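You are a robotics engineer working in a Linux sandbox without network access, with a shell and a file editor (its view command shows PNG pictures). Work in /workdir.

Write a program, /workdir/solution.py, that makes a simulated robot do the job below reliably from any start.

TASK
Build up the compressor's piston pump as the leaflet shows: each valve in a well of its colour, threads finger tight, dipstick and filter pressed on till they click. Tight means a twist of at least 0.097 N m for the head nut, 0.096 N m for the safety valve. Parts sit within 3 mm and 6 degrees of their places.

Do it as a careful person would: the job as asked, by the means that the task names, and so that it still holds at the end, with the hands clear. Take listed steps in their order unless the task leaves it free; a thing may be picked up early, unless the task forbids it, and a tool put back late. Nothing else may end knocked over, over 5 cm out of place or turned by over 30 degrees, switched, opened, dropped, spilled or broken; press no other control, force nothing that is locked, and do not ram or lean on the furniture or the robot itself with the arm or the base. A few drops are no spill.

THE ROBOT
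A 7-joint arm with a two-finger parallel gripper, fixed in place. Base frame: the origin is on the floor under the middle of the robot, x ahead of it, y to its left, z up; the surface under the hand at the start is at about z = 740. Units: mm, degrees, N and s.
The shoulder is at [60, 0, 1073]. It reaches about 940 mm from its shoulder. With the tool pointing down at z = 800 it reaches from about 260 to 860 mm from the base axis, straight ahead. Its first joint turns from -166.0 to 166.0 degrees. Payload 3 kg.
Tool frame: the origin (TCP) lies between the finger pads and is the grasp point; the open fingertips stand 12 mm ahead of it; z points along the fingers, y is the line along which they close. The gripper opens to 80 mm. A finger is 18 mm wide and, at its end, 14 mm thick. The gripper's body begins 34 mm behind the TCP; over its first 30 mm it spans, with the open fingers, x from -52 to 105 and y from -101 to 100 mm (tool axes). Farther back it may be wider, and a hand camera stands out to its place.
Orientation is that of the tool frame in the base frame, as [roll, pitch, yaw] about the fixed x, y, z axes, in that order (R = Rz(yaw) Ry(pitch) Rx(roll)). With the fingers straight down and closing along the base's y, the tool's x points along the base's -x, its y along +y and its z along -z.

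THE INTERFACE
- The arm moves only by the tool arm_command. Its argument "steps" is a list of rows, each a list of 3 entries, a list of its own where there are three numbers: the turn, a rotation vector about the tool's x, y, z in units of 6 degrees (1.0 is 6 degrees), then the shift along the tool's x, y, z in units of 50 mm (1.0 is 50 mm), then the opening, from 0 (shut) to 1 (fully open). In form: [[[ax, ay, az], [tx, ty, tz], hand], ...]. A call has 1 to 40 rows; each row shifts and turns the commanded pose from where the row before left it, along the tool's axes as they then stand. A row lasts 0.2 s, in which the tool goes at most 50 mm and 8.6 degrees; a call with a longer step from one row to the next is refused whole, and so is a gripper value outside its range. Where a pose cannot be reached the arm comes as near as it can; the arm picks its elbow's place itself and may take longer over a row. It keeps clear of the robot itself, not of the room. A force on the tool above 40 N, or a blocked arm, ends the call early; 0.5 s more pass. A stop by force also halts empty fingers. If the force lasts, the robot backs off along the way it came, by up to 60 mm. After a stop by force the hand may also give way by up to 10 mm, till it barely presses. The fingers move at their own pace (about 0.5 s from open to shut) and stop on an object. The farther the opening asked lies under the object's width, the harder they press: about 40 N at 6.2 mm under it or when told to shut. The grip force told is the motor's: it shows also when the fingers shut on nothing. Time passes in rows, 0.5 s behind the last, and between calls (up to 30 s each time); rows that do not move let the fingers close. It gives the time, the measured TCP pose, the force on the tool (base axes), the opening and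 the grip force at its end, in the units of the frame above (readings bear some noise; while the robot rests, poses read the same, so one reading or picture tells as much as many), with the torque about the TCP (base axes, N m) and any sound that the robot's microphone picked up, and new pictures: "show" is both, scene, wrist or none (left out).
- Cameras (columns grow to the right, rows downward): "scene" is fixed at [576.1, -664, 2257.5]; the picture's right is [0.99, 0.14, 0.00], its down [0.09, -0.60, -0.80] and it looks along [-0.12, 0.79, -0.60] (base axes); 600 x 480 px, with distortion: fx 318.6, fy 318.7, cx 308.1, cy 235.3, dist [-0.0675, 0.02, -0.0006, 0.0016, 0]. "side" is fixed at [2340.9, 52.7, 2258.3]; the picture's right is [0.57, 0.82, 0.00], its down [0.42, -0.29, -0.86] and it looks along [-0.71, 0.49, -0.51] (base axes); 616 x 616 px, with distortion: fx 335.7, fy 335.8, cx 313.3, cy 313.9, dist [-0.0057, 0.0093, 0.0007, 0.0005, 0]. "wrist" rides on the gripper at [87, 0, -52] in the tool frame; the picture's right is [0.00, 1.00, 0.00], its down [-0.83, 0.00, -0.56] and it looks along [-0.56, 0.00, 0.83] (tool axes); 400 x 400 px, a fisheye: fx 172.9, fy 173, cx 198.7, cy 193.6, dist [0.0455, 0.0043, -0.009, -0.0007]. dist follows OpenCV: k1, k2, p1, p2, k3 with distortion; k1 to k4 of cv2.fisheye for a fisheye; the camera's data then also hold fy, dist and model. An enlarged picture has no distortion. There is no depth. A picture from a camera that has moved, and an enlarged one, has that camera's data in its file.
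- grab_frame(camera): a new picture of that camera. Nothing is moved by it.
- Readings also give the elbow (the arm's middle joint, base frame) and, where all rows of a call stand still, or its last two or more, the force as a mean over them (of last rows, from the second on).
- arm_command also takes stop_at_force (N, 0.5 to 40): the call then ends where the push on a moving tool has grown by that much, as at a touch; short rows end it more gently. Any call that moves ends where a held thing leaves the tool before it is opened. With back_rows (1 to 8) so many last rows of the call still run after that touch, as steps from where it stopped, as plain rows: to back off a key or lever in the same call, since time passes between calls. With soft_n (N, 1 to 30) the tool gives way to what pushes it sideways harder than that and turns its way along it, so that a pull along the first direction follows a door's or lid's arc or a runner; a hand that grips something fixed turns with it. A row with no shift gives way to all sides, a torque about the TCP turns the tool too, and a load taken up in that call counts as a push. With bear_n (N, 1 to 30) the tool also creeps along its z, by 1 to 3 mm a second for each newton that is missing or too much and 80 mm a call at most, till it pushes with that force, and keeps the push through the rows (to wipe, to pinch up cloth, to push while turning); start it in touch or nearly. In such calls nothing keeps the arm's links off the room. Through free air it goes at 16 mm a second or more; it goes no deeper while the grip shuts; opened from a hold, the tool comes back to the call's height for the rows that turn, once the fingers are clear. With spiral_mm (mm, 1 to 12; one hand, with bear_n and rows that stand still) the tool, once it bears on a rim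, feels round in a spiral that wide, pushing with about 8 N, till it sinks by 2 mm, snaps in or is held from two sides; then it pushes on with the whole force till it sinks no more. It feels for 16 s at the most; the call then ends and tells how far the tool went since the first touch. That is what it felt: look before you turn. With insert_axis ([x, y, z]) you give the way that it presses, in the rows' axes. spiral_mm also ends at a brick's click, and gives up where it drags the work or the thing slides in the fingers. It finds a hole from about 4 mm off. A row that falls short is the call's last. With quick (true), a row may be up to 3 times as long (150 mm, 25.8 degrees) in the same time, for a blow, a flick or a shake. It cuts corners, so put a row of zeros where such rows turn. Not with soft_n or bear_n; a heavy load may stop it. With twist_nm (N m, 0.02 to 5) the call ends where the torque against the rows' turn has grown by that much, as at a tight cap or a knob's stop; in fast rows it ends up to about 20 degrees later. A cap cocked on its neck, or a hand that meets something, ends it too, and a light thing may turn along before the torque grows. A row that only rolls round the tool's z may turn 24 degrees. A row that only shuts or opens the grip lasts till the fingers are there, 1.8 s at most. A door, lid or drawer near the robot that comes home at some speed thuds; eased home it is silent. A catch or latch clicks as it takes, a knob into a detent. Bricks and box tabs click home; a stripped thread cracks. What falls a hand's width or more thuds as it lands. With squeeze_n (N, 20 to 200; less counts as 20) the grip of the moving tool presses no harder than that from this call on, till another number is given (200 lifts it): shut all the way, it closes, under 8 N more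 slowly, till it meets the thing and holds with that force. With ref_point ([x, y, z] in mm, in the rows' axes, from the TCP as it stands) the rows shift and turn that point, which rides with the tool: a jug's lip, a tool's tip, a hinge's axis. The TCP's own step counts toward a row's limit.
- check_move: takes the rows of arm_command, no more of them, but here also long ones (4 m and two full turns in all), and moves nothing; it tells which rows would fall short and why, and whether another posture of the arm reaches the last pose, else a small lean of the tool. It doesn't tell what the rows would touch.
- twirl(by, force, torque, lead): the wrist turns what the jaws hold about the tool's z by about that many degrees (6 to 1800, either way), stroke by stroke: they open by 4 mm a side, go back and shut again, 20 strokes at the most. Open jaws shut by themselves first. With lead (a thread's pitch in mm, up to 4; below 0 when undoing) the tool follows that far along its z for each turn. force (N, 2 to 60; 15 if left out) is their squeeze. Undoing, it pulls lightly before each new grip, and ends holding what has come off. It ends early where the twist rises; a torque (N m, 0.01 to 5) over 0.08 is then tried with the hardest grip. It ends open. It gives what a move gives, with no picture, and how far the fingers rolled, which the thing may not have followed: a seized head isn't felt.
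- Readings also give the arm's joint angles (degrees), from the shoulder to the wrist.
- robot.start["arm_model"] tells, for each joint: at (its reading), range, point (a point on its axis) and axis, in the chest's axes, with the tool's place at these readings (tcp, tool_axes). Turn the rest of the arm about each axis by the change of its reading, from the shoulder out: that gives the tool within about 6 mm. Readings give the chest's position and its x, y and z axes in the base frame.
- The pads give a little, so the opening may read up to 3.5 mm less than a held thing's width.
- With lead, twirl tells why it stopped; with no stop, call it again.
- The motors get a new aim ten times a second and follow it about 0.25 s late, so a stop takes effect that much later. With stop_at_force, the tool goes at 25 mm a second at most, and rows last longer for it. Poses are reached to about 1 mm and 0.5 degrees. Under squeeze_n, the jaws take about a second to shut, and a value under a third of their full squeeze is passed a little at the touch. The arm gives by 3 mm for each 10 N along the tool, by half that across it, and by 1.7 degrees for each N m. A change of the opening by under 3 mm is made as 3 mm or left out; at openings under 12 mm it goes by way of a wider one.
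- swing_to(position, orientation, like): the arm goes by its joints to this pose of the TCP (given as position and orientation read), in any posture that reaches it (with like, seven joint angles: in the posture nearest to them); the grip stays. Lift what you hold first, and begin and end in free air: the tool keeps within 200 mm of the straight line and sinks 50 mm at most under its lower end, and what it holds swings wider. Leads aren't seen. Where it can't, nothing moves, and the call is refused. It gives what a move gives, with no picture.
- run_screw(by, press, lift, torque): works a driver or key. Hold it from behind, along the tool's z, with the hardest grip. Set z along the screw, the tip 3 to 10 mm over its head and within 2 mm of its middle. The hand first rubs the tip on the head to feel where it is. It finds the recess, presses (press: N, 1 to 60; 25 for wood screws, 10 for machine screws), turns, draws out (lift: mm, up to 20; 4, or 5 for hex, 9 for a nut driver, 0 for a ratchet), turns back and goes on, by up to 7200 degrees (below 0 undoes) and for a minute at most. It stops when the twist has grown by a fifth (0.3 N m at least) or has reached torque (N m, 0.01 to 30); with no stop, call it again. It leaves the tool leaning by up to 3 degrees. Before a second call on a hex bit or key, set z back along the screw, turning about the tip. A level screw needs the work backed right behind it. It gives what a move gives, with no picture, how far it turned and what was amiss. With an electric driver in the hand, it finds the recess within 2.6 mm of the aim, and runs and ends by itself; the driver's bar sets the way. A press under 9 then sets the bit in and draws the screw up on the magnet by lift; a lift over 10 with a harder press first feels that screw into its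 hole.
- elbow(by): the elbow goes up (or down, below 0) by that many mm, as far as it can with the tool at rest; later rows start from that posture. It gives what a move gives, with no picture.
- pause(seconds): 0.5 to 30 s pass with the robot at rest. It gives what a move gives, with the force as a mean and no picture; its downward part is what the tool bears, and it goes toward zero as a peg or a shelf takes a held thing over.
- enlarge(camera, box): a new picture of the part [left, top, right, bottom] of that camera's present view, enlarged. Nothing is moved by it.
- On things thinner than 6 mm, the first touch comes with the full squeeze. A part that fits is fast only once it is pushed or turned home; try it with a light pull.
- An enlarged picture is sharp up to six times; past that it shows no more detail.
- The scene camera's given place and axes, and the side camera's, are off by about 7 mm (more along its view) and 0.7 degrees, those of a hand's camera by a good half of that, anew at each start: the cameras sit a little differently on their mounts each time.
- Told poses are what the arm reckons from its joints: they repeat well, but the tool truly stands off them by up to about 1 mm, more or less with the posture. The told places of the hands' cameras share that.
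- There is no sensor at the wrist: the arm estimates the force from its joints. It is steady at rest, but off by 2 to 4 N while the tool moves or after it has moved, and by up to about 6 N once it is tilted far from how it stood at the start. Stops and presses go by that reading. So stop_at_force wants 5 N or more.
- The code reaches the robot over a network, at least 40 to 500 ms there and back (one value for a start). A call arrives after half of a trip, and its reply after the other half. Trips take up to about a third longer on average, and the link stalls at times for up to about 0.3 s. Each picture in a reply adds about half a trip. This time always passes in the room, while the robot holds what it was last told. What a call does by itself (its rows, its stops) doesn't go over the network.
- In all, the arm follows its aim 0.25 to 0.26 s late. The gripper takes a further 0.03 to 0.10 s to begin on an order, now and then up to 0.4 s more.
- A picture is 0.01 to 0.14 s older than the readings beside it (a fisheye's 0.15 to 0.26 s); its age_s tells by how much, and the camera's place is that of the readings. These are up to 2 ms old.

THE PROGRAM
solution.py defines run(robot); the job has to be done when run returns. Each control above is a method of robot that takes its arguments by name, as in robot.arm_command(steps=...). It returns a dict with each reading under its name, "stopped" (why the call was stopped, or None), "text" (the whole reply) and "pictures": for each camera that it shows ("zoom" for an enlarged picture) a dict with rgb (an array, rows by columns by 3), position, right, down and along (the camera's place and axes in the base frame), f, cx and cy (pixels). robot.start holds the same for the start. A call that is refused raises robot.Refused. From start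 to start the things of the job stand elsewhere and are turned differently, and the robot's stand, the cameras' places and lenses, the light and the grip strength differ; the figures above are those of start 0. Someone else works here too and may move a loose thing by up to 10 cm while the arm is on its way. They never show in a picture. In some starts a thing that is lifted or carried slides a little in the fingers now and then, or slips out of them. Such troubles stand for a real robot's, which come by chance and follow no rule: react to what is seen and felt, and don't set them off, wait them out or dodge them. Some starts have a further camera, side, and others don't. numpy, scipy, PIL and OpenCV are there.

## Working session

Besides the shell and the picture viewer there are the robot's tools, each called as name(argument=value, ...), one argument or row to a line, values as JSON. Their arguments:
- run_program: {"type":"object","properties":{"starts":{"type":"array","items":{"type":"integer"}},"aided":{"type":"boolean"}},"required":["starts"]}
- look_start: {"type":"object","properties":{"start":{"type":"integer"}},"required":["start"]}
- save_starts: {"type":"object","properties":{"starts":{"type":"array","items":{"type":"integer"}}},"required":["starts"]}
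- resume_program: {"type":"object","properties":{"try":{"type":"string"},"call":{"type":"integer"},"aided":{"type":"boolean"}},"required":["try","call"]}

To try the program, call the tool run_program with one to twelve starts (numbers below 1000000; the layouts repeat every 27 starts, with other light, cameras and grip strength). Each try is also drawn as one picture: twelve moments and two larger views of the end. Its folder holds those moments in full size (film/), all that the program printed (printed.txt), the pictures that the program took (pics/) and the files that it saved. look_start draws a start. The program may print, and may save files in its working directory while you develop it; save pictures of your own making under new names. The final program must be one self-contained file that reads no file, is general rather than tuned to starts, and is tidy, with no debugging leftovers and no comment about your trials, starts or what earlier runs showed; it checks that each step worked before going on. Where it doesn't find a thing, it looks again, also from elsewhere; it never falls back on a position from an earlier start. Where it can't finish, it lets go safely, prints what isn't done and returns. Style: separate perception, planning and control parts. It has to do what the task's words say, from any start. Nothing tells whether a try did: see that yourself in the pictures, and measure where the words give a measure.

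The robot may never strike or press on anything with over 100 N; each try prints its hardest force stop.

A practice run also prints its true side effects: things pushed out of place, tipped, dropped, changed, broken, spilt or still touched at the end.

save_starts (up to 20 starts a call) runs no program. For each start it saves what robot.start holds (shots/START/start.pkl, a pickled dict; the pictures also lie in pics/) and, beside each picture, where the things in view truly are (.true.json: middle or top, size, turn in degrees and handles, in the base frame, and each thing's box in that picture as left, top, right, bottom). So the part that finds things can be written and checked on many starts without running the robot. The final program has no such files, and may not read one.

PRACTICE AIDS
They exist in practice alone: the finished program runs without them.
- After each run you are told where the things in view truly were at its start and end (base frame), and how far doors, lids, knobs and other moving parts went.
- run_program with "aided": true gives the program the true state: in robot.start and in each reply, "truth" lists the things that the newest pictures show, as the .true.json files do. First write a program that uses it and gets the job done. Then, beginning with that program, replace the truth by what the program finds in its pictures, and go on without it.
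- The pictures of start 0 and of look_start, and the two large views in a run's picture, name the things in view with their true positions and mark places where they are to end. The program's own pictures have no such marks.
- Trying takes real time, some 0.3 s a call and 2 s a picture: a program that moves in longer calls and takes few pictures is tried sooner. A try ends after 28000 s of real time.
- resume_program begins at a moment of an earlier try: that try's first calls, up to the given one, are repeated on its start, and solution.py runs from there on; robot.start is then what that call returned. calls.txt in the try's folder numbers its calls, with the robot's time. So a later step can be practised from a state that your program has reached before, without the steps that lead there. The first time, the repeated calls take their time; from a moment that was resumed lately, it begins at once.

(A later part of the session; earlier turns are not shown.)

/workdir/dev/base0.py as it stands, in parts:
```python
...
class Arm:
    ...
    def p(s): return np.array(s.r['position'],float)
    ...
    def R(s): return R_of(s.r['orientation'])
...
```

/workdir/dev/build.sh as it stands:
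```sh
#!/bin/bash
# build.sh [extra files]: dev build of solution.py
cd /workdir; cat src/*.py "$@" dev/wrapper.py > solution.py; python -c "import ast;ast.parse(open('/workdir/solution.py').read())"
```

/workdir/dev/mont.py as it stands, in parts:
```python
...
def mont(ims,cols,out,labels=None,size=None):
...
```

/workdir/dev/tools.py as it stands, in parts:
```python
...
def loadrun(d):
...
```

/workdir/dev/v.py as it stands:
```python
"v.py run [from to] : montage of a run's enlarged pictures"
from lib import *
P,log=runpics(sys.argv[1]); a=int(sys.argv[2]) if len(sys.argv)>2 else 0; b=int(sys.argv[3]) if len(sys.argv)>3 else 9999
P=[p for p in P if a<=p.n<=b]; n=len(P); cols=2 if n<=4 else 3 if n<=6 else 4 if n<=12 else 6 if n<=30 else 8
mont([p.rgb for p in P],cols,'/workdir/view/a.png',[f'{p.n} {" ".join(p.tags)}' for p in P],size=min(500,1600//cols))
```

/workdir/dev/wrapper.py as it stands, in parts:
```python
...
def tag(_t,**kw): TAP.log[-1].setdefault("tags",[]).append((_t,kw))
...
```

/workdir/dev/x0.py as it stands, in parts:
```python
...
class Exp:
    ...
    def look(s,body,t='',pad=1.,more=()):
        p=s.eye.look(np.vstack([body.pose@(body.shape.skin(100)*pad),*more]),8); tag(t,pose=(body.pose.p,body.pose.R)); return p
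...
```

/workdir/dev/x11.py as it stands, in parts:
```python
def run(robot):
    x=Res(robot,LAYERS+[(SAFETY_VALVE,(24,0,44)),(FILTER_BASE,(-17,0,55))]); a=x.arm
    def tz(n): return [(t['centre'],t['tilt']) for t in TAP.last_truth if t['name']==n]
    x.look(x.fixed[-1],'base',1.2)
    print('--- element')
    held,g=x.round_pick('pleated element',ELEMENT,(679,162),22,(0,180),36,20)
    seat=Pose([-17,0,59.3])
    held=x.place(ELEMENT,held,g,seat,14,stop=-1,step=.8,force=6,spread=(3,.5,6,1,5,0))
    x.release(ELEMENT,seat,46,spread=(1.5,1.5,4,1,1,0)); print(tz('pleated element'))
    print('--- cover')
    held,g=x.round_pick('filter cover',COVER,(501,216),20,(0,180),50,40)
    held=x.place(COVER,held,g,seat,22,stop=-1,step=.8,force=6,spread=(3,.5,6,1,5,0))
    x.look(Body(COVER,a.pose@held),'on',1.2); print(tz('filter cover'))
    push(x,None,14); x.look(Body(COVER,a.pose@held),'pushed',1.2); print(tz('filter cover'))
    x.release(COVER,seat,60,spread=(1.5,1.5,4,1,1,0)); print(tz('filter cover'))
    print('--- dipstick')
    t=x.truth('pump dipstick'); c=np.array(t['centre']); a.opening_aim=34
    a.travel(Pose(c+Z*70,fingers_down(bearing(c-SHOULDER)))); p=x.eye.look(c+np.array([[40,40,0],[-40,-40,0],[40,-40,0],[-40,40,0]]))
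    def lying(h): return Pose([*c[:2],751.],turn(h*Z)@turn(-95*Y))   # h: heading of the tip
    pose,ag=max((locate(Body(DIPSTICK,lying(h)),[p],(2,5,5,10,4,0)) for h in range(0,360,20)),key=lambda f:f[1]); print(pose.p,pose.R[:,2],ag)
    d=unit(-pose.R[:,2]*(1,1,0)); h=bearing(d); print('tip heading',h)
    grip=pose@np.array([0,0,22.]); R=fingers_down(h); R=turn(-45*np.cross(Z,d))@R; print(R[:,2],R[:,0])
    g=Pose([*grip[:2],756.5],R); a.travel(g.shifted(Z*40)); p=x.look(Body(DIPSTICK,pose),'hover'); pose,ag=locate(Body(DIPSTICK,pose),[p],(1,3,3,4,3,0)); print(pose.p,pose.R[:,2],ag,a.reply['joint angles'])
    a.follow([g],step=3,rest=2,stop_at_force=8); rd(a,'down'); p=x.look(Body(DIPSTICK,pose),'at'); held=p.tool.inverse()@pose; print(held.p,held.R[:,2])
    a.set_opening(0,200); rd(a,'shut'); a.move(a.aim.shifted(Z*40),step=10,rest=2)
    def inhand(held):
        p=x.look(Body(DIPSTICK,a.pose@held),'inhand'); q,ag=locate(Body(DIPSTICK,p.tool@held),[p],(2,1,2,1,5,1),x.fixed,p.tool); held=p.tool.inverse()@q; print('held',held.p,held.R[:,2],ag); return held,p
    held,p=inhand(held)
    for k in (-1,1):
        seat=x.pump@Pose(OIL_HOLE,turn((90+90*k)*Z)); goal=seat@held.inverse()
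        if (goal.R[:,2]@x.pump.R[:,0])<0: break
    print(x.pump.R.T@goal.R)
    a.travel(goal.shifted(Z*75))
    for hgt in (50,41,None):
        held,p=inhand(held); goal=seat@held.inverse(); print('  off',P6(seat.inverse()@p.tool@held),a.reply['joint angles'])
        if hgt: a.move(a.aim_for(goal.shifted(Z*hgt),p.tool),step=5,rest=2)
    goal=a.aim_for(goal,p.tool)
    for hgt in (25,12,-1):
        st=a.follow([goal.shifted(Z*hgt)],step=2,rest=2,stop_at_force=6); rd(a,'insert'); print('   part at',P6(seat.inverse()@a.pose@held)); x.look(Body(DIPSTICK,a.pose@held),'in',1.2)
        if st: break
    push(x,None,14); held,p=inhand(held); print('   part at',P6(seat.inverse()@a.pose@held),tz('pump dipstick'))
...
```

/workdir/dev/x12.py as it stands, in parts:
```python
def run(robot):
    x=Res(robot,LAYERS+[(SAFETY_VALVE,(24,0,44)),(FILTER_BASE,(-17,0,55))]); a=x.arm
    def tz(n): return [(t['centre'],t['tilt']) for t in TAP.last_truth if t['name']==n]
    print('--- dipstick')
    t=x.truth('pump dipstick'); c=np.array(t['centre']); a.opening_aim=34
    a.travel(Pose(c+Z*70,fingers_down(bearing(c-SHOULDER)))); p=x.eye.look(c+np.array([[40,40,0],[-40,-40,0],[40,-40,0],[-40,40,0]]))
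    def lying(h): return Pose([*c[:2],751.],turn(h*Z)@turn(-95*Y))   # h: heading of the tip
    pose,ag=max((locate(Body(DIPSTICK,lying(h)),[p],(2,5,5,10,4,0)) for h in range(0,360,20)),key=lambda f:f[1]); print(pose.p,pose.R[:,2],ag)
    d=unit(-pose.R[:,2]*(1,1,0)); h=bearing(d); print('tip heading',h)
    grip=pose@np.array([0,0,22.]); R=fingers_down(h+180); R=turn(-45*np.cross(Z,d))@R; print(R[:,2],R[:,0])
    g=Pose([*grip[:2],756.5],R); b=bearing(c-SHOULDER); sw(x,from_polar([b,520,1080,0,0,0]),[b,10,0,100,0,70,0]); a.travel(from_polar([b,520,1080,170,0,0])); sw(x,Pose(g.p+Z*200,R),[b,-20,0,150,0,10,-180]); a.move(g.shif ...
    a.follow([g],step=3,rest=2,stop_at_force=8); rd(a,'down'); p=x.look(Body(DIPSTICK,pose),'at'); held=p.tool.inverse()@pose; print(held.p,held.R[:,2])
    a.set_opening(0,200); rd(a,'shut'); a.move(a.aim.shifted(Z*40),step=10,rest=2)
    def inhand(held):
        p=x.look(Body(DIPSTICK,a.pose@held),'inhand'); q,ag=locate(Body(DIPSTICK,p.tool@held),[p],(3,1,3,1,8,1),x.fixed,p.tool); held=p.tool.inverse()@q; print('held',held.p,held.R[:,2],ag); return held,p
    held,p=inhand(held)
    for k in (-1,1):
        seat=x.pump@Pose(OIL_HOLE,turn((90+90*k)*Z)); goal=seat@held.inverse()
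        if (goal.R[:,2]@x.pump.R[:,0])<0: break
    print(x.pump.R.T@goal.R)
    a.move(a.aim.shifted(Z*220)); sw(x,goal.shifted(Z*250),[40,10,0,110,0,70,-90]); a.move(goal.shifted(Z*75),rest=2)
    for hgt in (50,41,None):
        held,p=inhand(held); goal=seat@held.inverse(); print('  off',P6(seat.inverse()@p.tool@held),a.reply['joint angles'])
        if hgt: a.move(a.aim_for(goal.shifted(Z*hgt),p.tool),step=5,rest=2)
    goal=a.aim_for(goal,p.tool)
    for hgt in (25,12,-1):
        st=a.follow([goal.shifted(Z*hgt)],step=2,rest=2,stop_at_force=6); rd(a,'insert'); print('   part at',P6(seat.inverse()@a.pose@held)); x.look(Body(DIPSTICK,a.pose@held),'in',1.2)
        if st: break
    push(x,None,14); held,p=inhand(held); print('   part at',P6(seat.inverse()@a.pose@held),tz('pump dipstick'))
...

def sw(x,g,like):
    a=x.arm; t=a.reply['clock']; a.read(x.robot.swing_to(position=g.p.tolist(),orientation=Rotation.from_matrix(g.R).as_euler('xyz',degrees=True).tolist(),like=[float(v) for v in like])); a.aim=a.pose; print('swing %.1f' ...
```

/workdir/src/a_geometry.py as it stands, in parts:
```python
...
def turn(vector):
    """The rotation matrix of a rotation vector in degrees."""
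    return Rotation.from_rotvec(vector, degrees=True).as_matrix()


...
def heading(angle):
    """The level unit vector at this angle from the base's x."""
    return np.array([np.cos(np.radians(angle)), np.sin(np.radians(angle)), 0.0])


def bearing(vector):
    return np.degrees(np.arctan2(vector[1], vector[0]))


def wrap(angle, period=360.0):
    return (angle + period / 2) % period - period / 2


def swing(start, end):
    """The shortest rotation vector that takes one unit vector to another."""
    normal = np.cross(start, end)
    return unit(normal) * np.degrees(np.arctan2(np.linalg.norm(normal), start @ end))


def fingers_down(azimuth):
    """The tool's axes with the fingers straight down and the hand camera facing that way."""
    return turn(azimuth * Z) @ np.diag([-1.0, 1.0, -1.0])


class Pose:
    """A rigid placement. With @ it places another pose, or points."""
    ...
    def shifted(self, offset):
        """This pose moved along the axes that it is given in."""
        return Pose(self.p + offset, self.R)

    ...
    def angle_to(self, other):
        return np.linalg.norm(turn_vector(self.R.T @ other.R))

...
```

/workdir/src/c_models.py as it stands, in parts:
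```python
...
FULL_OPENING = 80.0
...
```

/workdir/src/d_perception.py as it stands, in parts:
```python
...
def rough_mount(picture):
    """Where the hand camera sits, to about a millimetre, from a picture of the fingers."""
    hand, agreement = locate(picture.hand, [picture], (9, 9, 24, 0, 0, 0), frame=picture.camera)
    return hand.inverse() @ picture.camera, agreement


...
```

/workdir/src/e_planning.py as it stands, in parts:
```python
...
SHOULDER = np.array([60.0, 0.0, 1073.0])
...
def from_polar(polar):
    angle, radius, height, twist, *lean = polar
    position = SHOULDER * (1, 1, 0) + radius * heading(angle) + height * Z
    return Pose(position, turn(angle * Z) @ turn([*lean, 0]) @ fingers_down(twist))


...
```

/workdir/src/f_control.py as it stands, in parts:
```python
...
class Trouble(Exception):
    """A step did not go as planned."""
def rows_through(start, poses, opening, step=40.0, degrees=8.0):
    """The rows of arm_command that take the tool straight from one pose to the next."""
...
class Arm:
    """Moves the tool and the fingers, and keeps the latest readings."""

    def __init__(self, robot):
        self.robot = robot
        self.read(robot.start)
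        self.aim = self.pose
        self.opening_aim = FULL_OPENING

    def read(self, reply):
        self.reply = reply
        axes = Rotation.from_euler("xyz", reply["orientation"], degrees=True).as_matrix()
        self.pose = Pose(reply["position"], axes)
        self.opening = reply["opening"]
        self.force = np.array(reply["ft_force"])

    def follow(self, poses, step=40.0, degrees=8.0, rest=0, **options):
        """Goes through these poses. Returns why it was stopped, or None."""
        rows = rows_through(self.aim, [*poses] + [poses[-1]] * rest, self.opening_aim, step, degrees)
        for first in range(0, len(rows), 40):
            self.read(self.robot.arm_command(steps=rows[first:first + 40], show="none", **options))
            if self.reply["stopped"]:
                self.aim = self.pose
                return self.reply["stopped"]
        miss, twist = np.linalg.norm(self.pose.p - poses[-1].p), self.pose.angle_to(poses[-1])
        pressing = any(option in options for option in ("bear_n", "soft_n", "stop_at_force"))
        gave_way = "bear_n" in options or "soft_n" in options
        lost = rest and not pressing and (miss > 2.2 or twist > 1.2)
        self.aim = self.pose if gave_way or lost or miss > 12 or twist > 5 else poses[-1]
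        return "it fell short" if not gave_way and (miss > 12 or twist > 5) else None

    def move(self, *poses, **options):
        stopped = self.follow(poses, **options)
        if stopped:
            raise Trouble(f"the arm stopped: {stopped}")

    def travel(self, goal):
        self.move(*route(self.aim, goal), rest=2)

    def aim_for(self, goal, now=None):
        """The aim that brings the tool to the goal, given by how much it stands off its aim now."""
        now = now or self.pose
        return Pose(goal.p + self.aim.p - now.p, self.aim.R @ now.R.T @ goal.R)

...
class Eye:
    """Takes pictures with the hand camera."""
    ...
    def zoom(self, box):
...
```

View /workdir/view/a.png

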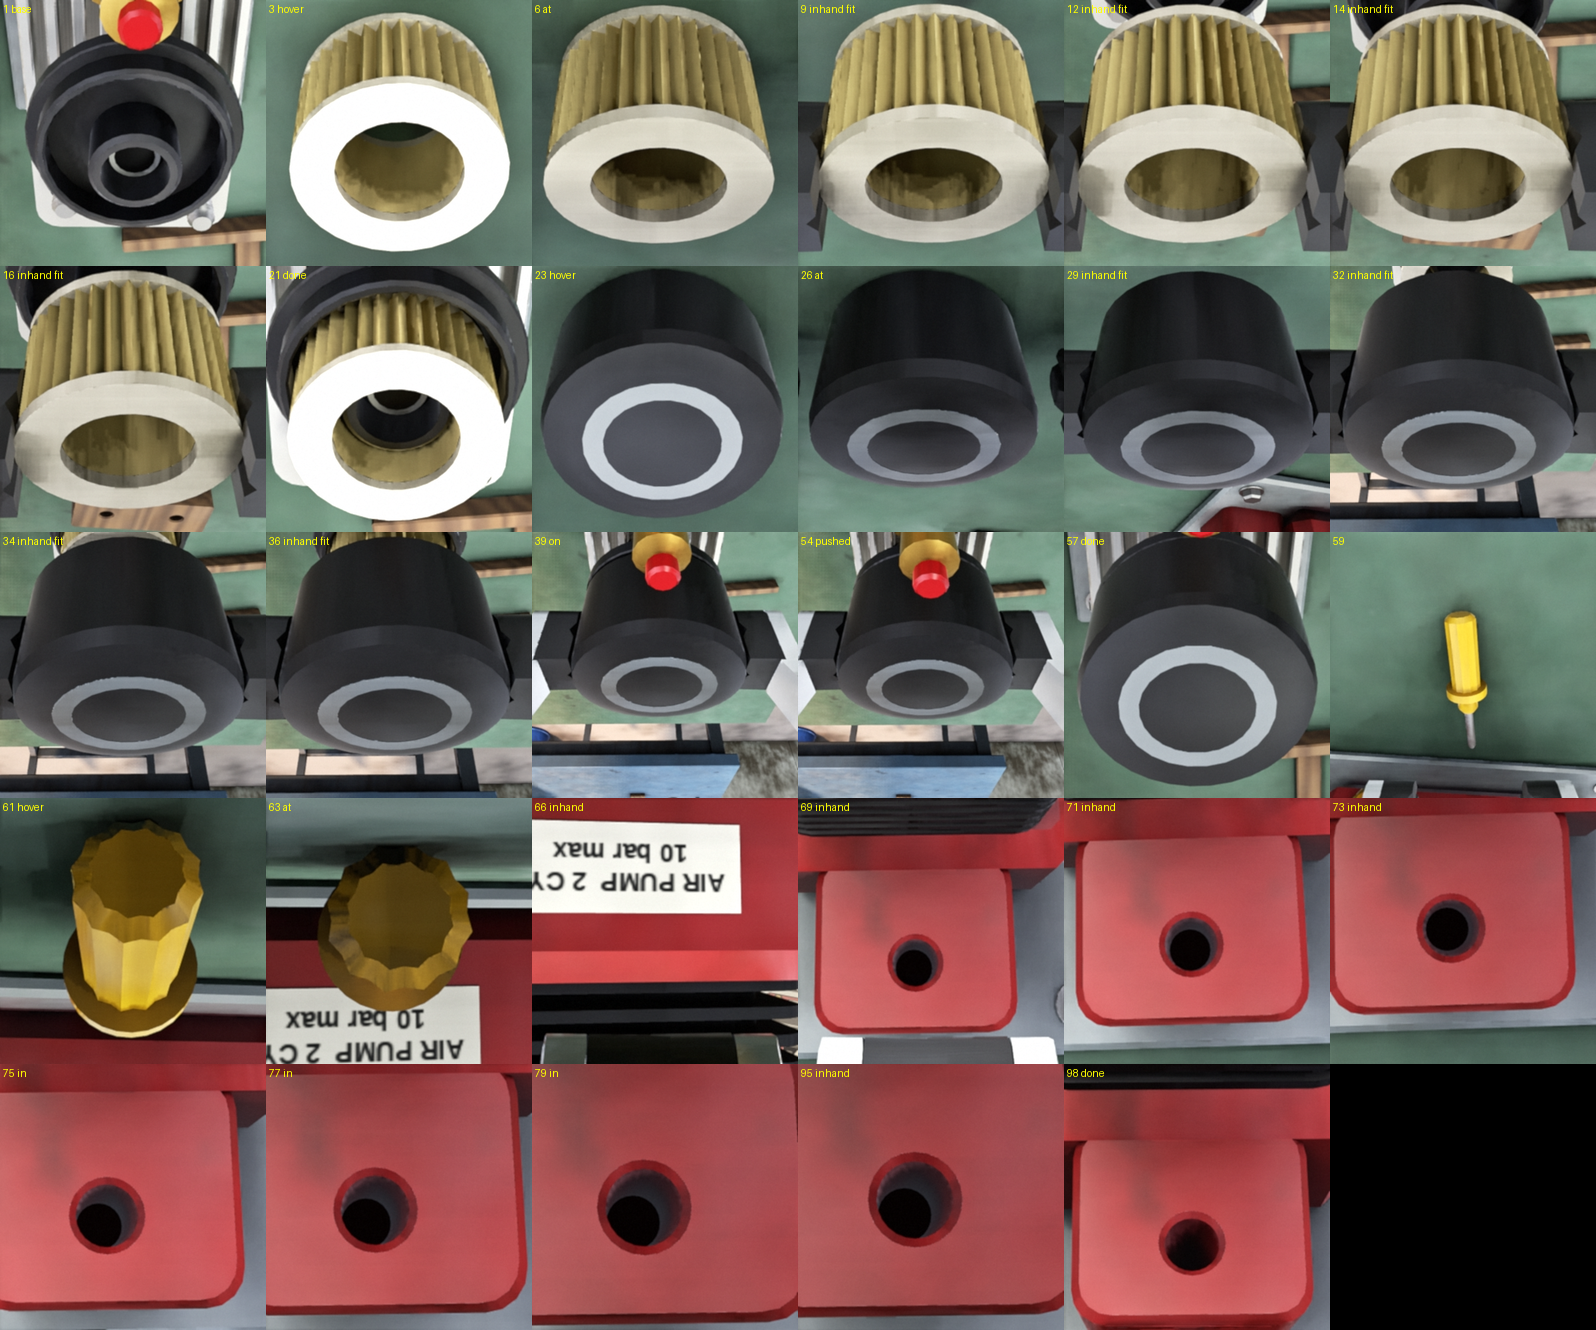

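```bash
cd /workdir && python - <<'E'
import pickle,numpy as np
s=pickle.load(open('shots/2/start.pkl','rb')); m=s['arm_model']
print(type(m), m.keys() if isinstance(m,dict) else '')
print(str(m)[:1500])
E
python - <<'E'
s=open('/workdir/dev/x11.py').read()
i=s.index("    x.look(x.fixed[-1],'base'"); j=s.index("    print('--- dipstick')")
s=s[:i]+s[j:]
s=s.replace("R=fingers_down(h);","R=fingers_down(h+180);").replace("(2,1,2,1,5,1),x.fixed","(3,1,3,1,8,1),x.fixed")
s=s.replace("a.travel(g.shifted(Z*40));","b=bearing(c-SHOULDER); sw(x,from_polar([b,520,1080,0,0,0]),[b,10,0,100,0,70,0]); a.travel(from_polar([b,520,1080,170,0,0])); sw(x,Pose(g.p+Z*200,R),[b,-20,0,150,0,10,-180]); a.move(g.shifted(Z*40),rest=2);")
s=s.replace("a.travel(goal.shifted(Z*75))","a.move(a.aim.shifted(Z*220)); sw(x,goal.shifted(Z*250),[40,10,0,110,0,70,-90]); a.move(goal.shifted(Z*75),rest=2)")
s+='''
def sw(x,g,like):
    a=x.arm; t=a.reply['clock']; a.read(x.robot.swing_to(position=g.p.tolist(),orientation=Rotation.from_matrix(g.R).as_euler('xyz',degrees=True).tolist(),like=[float(v) for v in like])); a.aim=a.pose; print('swing %.1f'%(a.reply['clock']-t),a.reply['joint angles'],a.pose.p-g.p,a.opening)
'''
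open('/workdir/dev/x12.py','w').write(s)
E
dev/build.sh dev/state.py dev/x0.py dev/xr.py dev/x12.py
```

```text
<class 'dict'> dict_keys(['at', 'range', 'point', 'axis', 'slides', 'tcp', 'tool_axes'])
{'at': [14.9, -19.78, 74.99, 114.31, 20.19, 72.08, 82.64], 'range': [[-164.0, 164.0], [-99.0, 99.0], [-164.0, 164.0], [6.0, 174.0], [-164.0, 164.0], [-33.0, 179.0], [-209.0, 119.0]], 'point': [[60.0, 0.0, 0.0], [60.0, 0.0, 0.0], [-43.3, -27.5, 297.4], [-44.4, 54.7, 304.6], [-22.3, 444.3, 260.2], [-22.3, 444.3, 260.2], [-11.0, 531.6, 153.2]], 'axis': [[0.0, 0.0, 1.0], [-0.2572, 0.9664, 0.0], [-0.327, -0.087, 0.941], [-0.9449, 0.0165, -0.3269], [0.1229, 0.9436, -0.3075], [-0.9916, 0.1297, 0.0016], [-0.0016, 0.0004, -1.0]], 'slides': [False, False, False, False, False, False, False], 'tcp': [-11.2, 531.6, 53.2], 'tool_axes': [[-1.0, 0.0015, 0.0016], [0.0015, 1.0, 0.0004], [-0.0016, 0.0004, -1.0]]}
```

resume_program(
  try="024_start2",
  call=817,
  aided=true,
)

```text
start 2: the program crashed; ended at 1556 s after 6 calls; force stops 0; side effects: none; picture: runs/025_start2/film.png
truly, at the start (base frame, mm): copper gasket middle [223.0, 575.0, 755.0], turned -38.0 degrees; valve plate middle [371.0, 737.0, 745.0], turned -170.0 degrees; delivery valve middle [483.0, 334.0, 747.0], turned 142.0 degrees; intake valve middle [664.0, 322.0, 747.0], turned -16.0 degrees; intake valve middle [763.0, 190.0, 747.0], turned -151.0 degrees; head gasket middle [282.0, 650.0, 755.0], turned -38.0 degrees; cylinder head middle [793.0, 337.0, 767.0], turned 30.0 degrees; pleated element middle [679.0, 162.0, 751.0], turned 74.0 degrees; pump dipstick middle [403.0, 412.0, 750.0], turned -58.0 degrees; safety valve middle [149.0, 754.0, 793.0], turned -52.0 degrees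; filter base middle [706.0, 425.0, 749.0], turned 143.0 degrees; filter cover middle [501.0, 216.0, 754.0], turned 163.0 degrees
truly, at the end (base frame, mm): copper gasket middle [495.0, 495.0, 853.0], turned -45.0 degrees; valve plate middle [495.0, 496.0, 859.0], turned -45.0 degrees; head gasket middle [495.0, 495.0, 864.0], turned -45.0 degrees; cylinder head middle [495.0, 495.0, 892.0], turned -45.0 degrees; pleated element middle [483.0, 508.0, 923.0], turned 154.0 degrees; head nut middle [544.0, 472.0, 896.0], turned -122.0 degrees; head nut middle [562.0, 155.0, 745.0], turned -84.0 degrees; head nut middle [209.0, 469.0, 745.0], turned 46.0 degrees; head nut middle [521.0, 442.0, 896.0], turned 7.0 degrees; pump dipstick middle [403.0, 412.0, 750.0], turned -58.0 degrees; safety valve middle [512.0, 478.0, 918.0], turned -105.0 degrees; filter base middle [483.0, 507.0, 916.0], turned -153.0 degrees; filter cover middle [483.0, 507.0, 926.0], turned -127.0 degrees; gasket rest middle [257.0, 619.0, 747.0], turned -38.0 degrees
--- dipstick
[403.8  414.35 750.81] [-0.56 -0.82 -0.1 ] 0.9080459770114943
tip heading 55.526496612820665
[ 0.4   0.58 -0.71] [0.4  0.58 0.71]
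swing 5.0 [41.5, -5.4, 8.6, 123.5, 0.8, 61.5, -0.5] [-0.51 -0.23  0.4 ] 34.2
swing 3.0 [33.1, 5.6, 12.0, 156.3, -14.4, -27.0, -175.4] [ 0.29 -0.21  0.3 ] 34.2
cpu 3 s, 6 calls
Traceback (most recent call last):
  File "solution.py", line 835, in run
    try: _run(TAP)
         ~~~~^^^^^
  File "solution.py", line 780, in run
    g=Pose([*grip[:2],756.5],R); b=bearing(c-SHOULDER); sw(x,from_polar([b,520,1080,0,0,0]),[b,10,0,100,0,70,0]); a.travel(from_polar([b,520,1080,170,0,0])); sw(x,Pose(g.p+Z*200,R),[b,-20,0,150,0,10,-180]); a.move(g.shifted(Z*40),rest=2); p=x.look(Body(DIPSTICK,pose),'hover'); pose,ag=locate(Body(DIPSTICK,pose),[p],(1,3,3,4,3,0)); print(pose.p,pose.R[:,2],ag,a.reply['joint angles'])
                                                                                                                                                                                                               ~~~~~~^^^^^^^^^^^^^^^^^^^^^^^^
  File "solution.py", line 615, in move
    raise Trouble(f"the arm stopped: {stopped}")
<run_path>.Trouble: the arm stopped: it fell short
```

```bash
cd /workdir && cat runs/025_start2/printed.txt | cut -c1-130 | head -22; cd dev; python v.py 025
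```

```text
--- dipstick
[403.8  414.35 750.81] [-0.56 -0.82 -0.1 ] 0.9080459770114943
tip heading 55.526496612820665
[ 0.4   0.58 -0.71] [0.4  0.58 0.71]
swing 5.0 [41.5, -5.4, 8.6, 123.5, 0.8, 61.5, -0.5] [-0.51 -0.23  0.4 ] 34.2
swing 3.0 [33.1, 5.6, 12.0, 156.3, -14.4, -27.0, -175.4] [ 0.29 -0.21  0.3 ] 34.2
cpu 3 s, 6 calls
Traceback (most recent call last):
  File "solution.py", line 835, in run
    try: _run(TAP)
         ~~~~^^^^^
  File "solution.py", line 780, in run
    g=Pose([*grip[:2],756.5],R); b=bearing(c-SHOULDER); sw(x,from_polar([b,520,1080,0,0,0]),[b,10,0,100,0,70,0]); a.travel(from_po
                                                                                                                                  
  File "solution.py", line 615, in move
    raise Trouble(f"the arm stopped: {stopped}")
<run_path>.Trouble: the arm stopped: it fell short
```

View /workdir/view/a.png

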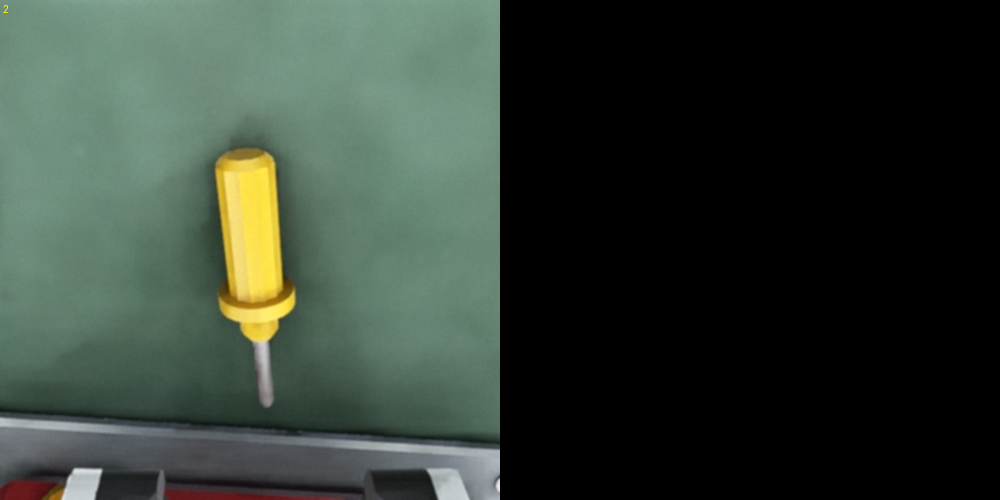

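```bash
cd /workdir/dev && cat e5.py && python - <<'E'
from lib import *
log=loadrun('/workdir/runs/009_start4')
P=[e['reply']['pictures']['zoom'] for e in log if 'zoom' in e.get('reply',{}).get('pictures',{})]
print(len(P),P[1]['f'],P[1]['rgb'].shape)
mont([p['rgb'] for p in P[-8:]],4,'/workdir/view/a.png',size=400)
E
```

```text
SH=np.array([60,0,0.])
def run(robot):
    a=Arm(robot)
    def still(n=2): return a.took(robot.arm_command(steps=[[[0,0,0],[0,0,0],a.hand]]*n,show='none'))
    b=bearing(a.p-SH)
    a.go(SH+heading(b)*480+Z*1090,down(b)); 
    a.took(robot.elbow(by=150)); print(a.r['joint angles'])
    still(); robot.enlarge(camera='wrist',box=[105,170,295,360])
    a.hand=.3; still(4); robot.enlarge(camera='wrist',box=[150,220,250,320]); a.hand=1
    far=[-20,10,40,70,100]; near=[95,45,-5]
    if b>40: far=far[::-1]; near=near[::-1]
    def arc(b1,r,z,t):
        b0=bearing(a.p-SH)
        if abs(b1-b0)>45: a.go(SH+heading((b0+b1)/2)*max(r,420)+Z*z,down((b0+b1)/2,t))
        r=a.go(SH+heading(b1)*r+Z*z,down(b1,t)); still(1); print(b1,a.r['position'],a.r['joint angles'])
        robot.enlarge(camera='wrist',box=[99,84,299,284])
    for b1 in far: arc(b1,650,1080,-14)
    for b1 in near: arc(b1,360,1070,-20)
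    robot.grab_frame(camera='wrist')
10 539.2 (400, 400, 3)
```

View /workdir/view/a.png

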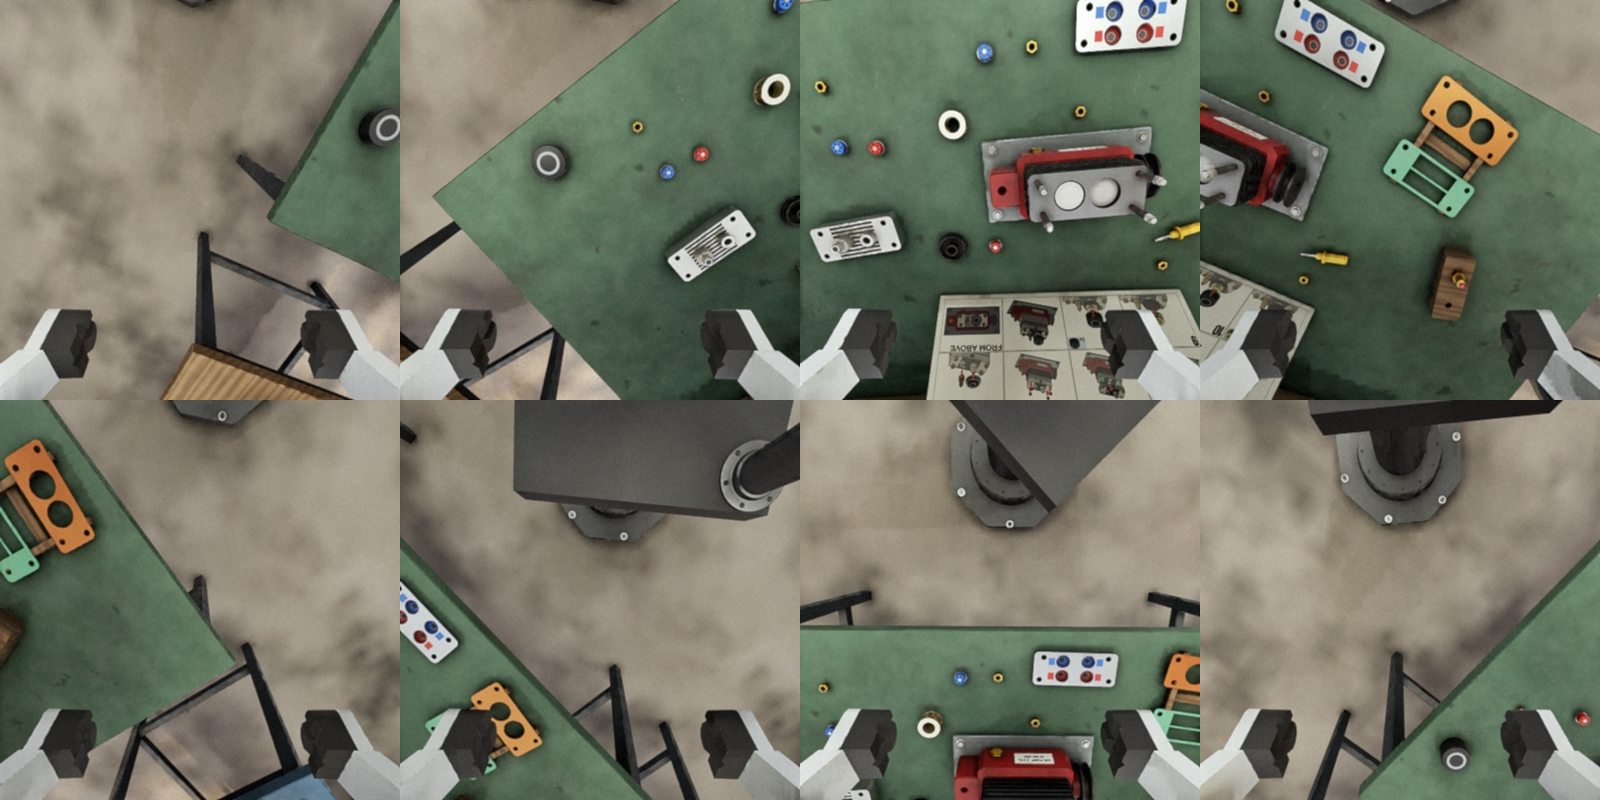

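```bash
cd /workdir && python - <<'E'
import pickle,numpy as np
S=[pickle.load(open(f'shots/{s}/start.pkl','rb')) for s in range(40)]
print('chest',np.ptp([s['chest position'] for s in S],axis=0),'shoulder',np.ptp([s['arm_model']['point'][0] for s in S],axis=0))
P=np.array([s['position'] for s in S]); print('start pos',P.min(0),P.max(0))
E
cat > src/e_planning.py <<'E'


# ======================================================================================
# Planning
# ======================================================================================

SHOULDER = np.array([60.0, 0.0, 1073.0])
ALOFT = 1030.0  # the tool travels at this height, over everything on the bench
EASY_TWIST = 45.0  # the middle of the wrist's range, as a twist against the arm's bearing


def polar_pose(angle, radius, height, twist=0.0, lean=0.0):
    """A tool pose as seen from the shoulder. A lean above zero points the fingers outward."""
    position = SHOULDER * (1, 1, 0) + radius * heading(angle) + height * Z
    return Pose(position, turn(angle * Z) @ turn(-lean * Y) @ fingers_down(twist))


def twist_of(tool):
    """How far the hand is turned about its fingers, against the arm's bearing."""
    upright = turn(swing(tool.R[:, 2], -Z)) @ tool.R
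    return wrap(bearing(-upright[:, 0]) - bearing(tool.p - SHOULDER) - EASY_TWIST) + EASY_TWIST


class Kinematics:
    """The arm's chain of joints, and its postures with the elbow up."""

    MARGINS = np.array([8, 8, 0, 8, 12, 0, 8])
    LEAST_BENDS = {3: 36.0, 5: 8.0}  # nearer to straight, the elbow and the wrist follow badly

    def __init__(self, start):
        model = start["arm_model"]
        chest = Pose(start["chest position"], np.array(start["chest axes"]).T)
        self.zero, self.range = np.array(model["at"]), np.array(model["range"], float)
        self.range += self.MARGINS[:, None] * (1, -1)
        for joint, bend in self.LEAST_BENDS.items():
            self.range[joint, 0] = bend
        self.points, self.axes = chest @ model["point"], np.array(model["axis"]) @ chest.R.T
        self.tool = chest @ Pose(model["tcp"], np.array(model["tool_axes"]).T)

    def chain(self, angles):
        """The joints' points and axes, and the tool's pose, at these angles."""
        moved, points, axes = Pose(), [], []
        for point, axis, change in zip(self.points, self.axes, np.radians(angles - self.zero)):
            points.append(moved @ point)
            axes.append(moved.R @ axis)
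            rotation = cv2.Rodrigues(axis * change)[0]
            moved = moved @ Pose(point - rotation @ point, rotation)
        return np.array(points), np.array(axes), moved @ self.tool

    def posture(self, tool):
        """The joint angles for a tool pose, or None where it is out of easy reach."""
        angles = np.array([bearing(tool.p - SHOULDER), 20, 0, 100, 0, 60, -twist_of(tool)])
        free = [0, 1, 3, 4, 5, 6]
        for _ in range(25):
            points, axes, reached = self.chain(angles)
            miss = np.r_[(tool.p - reached.p) / 300, cv2.Rodrigues(tool.R @ reached.R.T)[0][:, 0]]
            if np.abs(miss).max() < 1e-3:
                within = (angles >= self.range[:, 0]) & (angles <= self.range[:, 1])
                return angles if within.all() else None
            slopes = np.c_[np.cross(axes, reached.p - points) / 300, axes][free]
            step = np.degrees(np.linalg.solve(slopes @ slopes.T + 1e-4 * np.eye(6), slopes @ miss))
            angles[free] += step / max(1.0, np.abs(step).max() / 20)
        return None

    def wrist_balls(self, angles):
        """The middles of balls of WRIST_RADIUS that fill the forearm and the wrist."""
        points, axes, _ = self.chain(angles)
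        elbow, wrist = points[3], points[5]
        return np.array([wrist + share * (elbow - wrist) + side * axes[5]
                         for share in (0, 0.15, 0.3, 0.45, 0.6) for side in (-35, 0, 40, 80)])

    def aloft(self, tool):
        """The pose over this one from which the arm swings, and its posture."""
        inward = -heading(bearing(tool.p - SHOULDER))
        for shift in (0, 20, 40, 70, -40, -80, -120, 100, -170):
            above = tool.shifted(shift * inward + max(0.0, ALOFT - tool.p[2]) * Z)
            angles = self.posture(above)
            if angles is not None:
                return above, angles
        return None, None


WRIST_RADIUS = 53.0
E
python - <<'E'
s=open('/workdir/src/f_control.py').read()
a=s.index("    def __init__(self, robot):"); b=s.index("    def aim_for")
s=s[:a]+'''    def __init__(self, robot):
        self.robot, self.kinematics = robot, Kinematics(robot.start)
        self.read(robot.start)
        self.aim = self.pose
        self.opening_aim = FULL_OPENING

    def read(self, reply):
        self.reply = reply
        axes = Rotation.from_euler("xyz", reply["orientation"], degrees=True).as_matrix()
        self.pose = Pose(reply["position"], axes)
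        self.opening = reply["opening"]
        self.force = np.array(reply["ft_force"])
        self.angles = np.array(reply["joint angles"])

    def follow(self, poses, step=40.0, degrees=8.0, rest=0, **options):
        """Goes through these poses. Returns why it was stopped, or None."""
        poses = [*poses] + [poses[-1]] * rest
        rows = rows_through(self.aim, poses, self.opening_aim, step, degrees)
        for first in range(0, len(rows), 40):
            self.read(self.robot.arm_command(steps=rows[first:first + 40], show="none", **options))
            if self.reply["stopped"]:
                self.aim = self.pose
                return self.reply["stopped"]
        self.aim = poses[-1]
        return None

    def move(self, *poses, **options):
        """Goes through these poses in free air."""
        stopped = self.follow(poses, rest=2, **options)
        miss, twist = np.linalg.norm(self.pose.p - self.aim.p), self.pose.angle_to(self.aim)
        if miss > 2.5 or twist > 1.5:
            self.aim = self.pose
        if stopped or miss > 12 or twist > 5:
            raise Trouble(f"the arm did not get through: {stopped or 'it fell short'}")

    def rise(self):
        if self.pose.p[2] < ALOFT - 20:
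            above = self.kinematics.aloft(self.aim)[0] or self.aim.shifted((ALOFT - self.aim.p[2]) * Z)
            self.move(self.aim.shifted(max(0.0, ALOFT - 70 - self.aim.p[2]) * Z), above)

    def swing_to(self, goal, angles):
        orientation = Rotation.from_matrix(goal.R).as_euler("xyz", degrees=True)
        self.read(self.robot.swing_to(position=goal.p.tolist(), orientation=orientation.tolist(),
                                      like=angles.tolist()))
        self.aim = self.pose
        if self.reply["stopped"]:
            raise Trouble(f"the arm did not get through: {self.reply['stopped']}")

    def travel(self, goal):
        """Goes up, across and down again, and arrives with the elbow up."""
        above, angles = self.kinematics.aloft(goal)
        if above is None:
            raise Trouble("a pose is out of reach")
        self.rise()
        try:
            self.swing_to(above, angles)
        except self.robot.Refused:
            for angle in np.linspace(bearing(self.pose.p - SHOULDER), angles[0], 4):
                via = polar_pose(angle, 520, ALOFT + 50, EASY_TWIST)
                self.swing_to(via, self.kinematics.posture(via))
            self.swing_to(above, angles)
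        if np.linalg.norm(goal.p - above.p) > 1:
            self.move(goal.shifted(max(0.0, ALOFT - 70 - goal.p[2]) * Z), goal)

'''+s[b:]
open('/workdir/src/f_control.py','w').write(s)
E
cat > dev/s1.py <<'E'
def run(robot):
    arm=Arm(robot); eye=Eye(robot,arm)
    views=[(b,680,1080,0,14) for b in (90,65,40,15,-10)]+[(b,440,1080,0,14) for b in (10,45,80)]
    for k,(b,r,z,tw,l) in enumerate(views):
        t=arm.reply['clock']; arm.travel(polar_pose(b,r,z,tw,-l)); 
        if k==0:
            f=eye.zoom([105,170,295,340]); eye.mount,a=rough_mount(f); tag('fingers')
        eye.zoom([99,84,299,284]); tag('survey')
        if robot.start['clock']==0 and k in(0,5): print('%.1f'%(arm.reply['clock']-t),arm.angles,end=' ')
    print(round(a,2))
E
cd dev && python - <<'E'
from lib import *
import time
s=pickle.load(open('/workdir/shots/2/start.pkl','rb')); K=Kinematics(s)
print(K.chain(np.array(s['joint angles']))[2].p,s['position'],K.tool.R@K.tool.R.T)
t=time.time()
for r in (230,260,500,780,790,795,800): print(r,K.posture(polar_pose(40,r,752)))
for r,l in((826,10),(826,15),(878,35),(878,45),(878,55)): print(r,l,K.posture(polar_pose(40,r,752,0,l)))
print(K.posture(polar_pose(40,680,1080,0,-14)),K.posture(polar_pose(40,680,1080,0,14)),time.time()-t)
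E
grep -n "def down" -A3 base0.py
```

```text
chest [0.5 0.4 0.3] shoulder [0. 0. 0.]
start pos [ -65.2 -116.  1050.3] [ 525.7  549.8 1156.3]
[ -11.27  531.66 1126.34] [-11.2, 531.7, 1126.2] [[ 1. -0.  0.]
 [-0.  1.  0.]
 [ 0.  0.  1.]]
230 None
260 None
500 [ 40.    29.77   0.   134.53   0.02  15.7   -0.01]
780 [39.99 70.42  0.   52.91 -0.   56.66  0.01]
790 [39.99 75.02  0.   44.27 -0.   60.7   0.01]
795 [39.99 78.27  0.   38.21 -0.   63.51  0.01]
800 None
826 10 [39.99 79.43  0.   38.84 -0.   51.72  0.01]
826 15 [39.99 73.41  0.   51.95 -0.   39.64  0.01]
878 35 [39.99 85.6   0.   38.   -0.   21.4   0.01]
878 45 None
878 55 None
[39.99 35.9   0.   63.11  0.   94.99  0.  ] [ 39.99  15.42   0.   100.89   0.01  49.69   0.  ] 0.02233600616455078
11:def down(az, tilt=0.):
12-    "tool pointing down, camera looking along azimuth az; tilt>0 leans the fingers toward az"
13-    return Rz(az) @ Ry(-tilt) @ np.diag([-1.,1,-1])
14-def project(pic, P):
```

```bash
cd /workdir && python - <<'E'
s=open('src/e_planning.py').read()
s=s.replace("""    MARGINS = np.array([8, 8, 0, 8, 12, 0, 8])
    LEAST_BENDS = {3: 36.0, 5: 8.0}  # nearer to straight, the elbow and the wrist follow badly
""","""    MARGIN = 6.0
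    LEAST_BEND = 35.0  # an elbow that is straighter than this follows badly
""").replace("""        self.range += self.MARGINS[:, None] * (1, -1)
        for joint, bend in self.LEAST_BENDS.items():
            self.range[joint, 0] = bend
""","""        self.range += (self.MARGIN, -self.MARGIN)
        self.range[3, 0] = self.LEAST_BEND
""")
open('src/e_planning.py','w').write(s)
E
cd dev && python - <<'E'
from lib import *
s=pickle.load(open('/workdir/shots/2/start.pkl','rb')); K=Kinematics(s)
for r in (230,260,300,350): print(r,K.posture(polar_pose(40,r,752)),K.posture(polar_pose(40,r,752,0,-15)),K.aloft(polar_pose(40,r,752))[1])
E
cd .. && dev/build.sh dev/s1.py
```

```text
230 None None [ 40.   -42.     0.   162.86   0.01  59.14   0.  ]
260 None [ 40.01  13.7    0.   167.65   0.04  13.65  -0.02] [ 40.   -44.45   0.   164.28   0.01  60.17   0.  ]
300 None [ 40.    16.03   0.   161.07   0.03  17.9   -0.01] [ 40.   -44.45   0.   164.28   0.01  60.17   0.  ]
350 [ 39.96  19.42   0.   161.12  -0.14  -0.54   0.12] [ 40.    19.48   0.   152.5    0.02  23.02  -0.01] [ 40.   -32.96   0.   156.93   0.01  56.03   0.  ]
```

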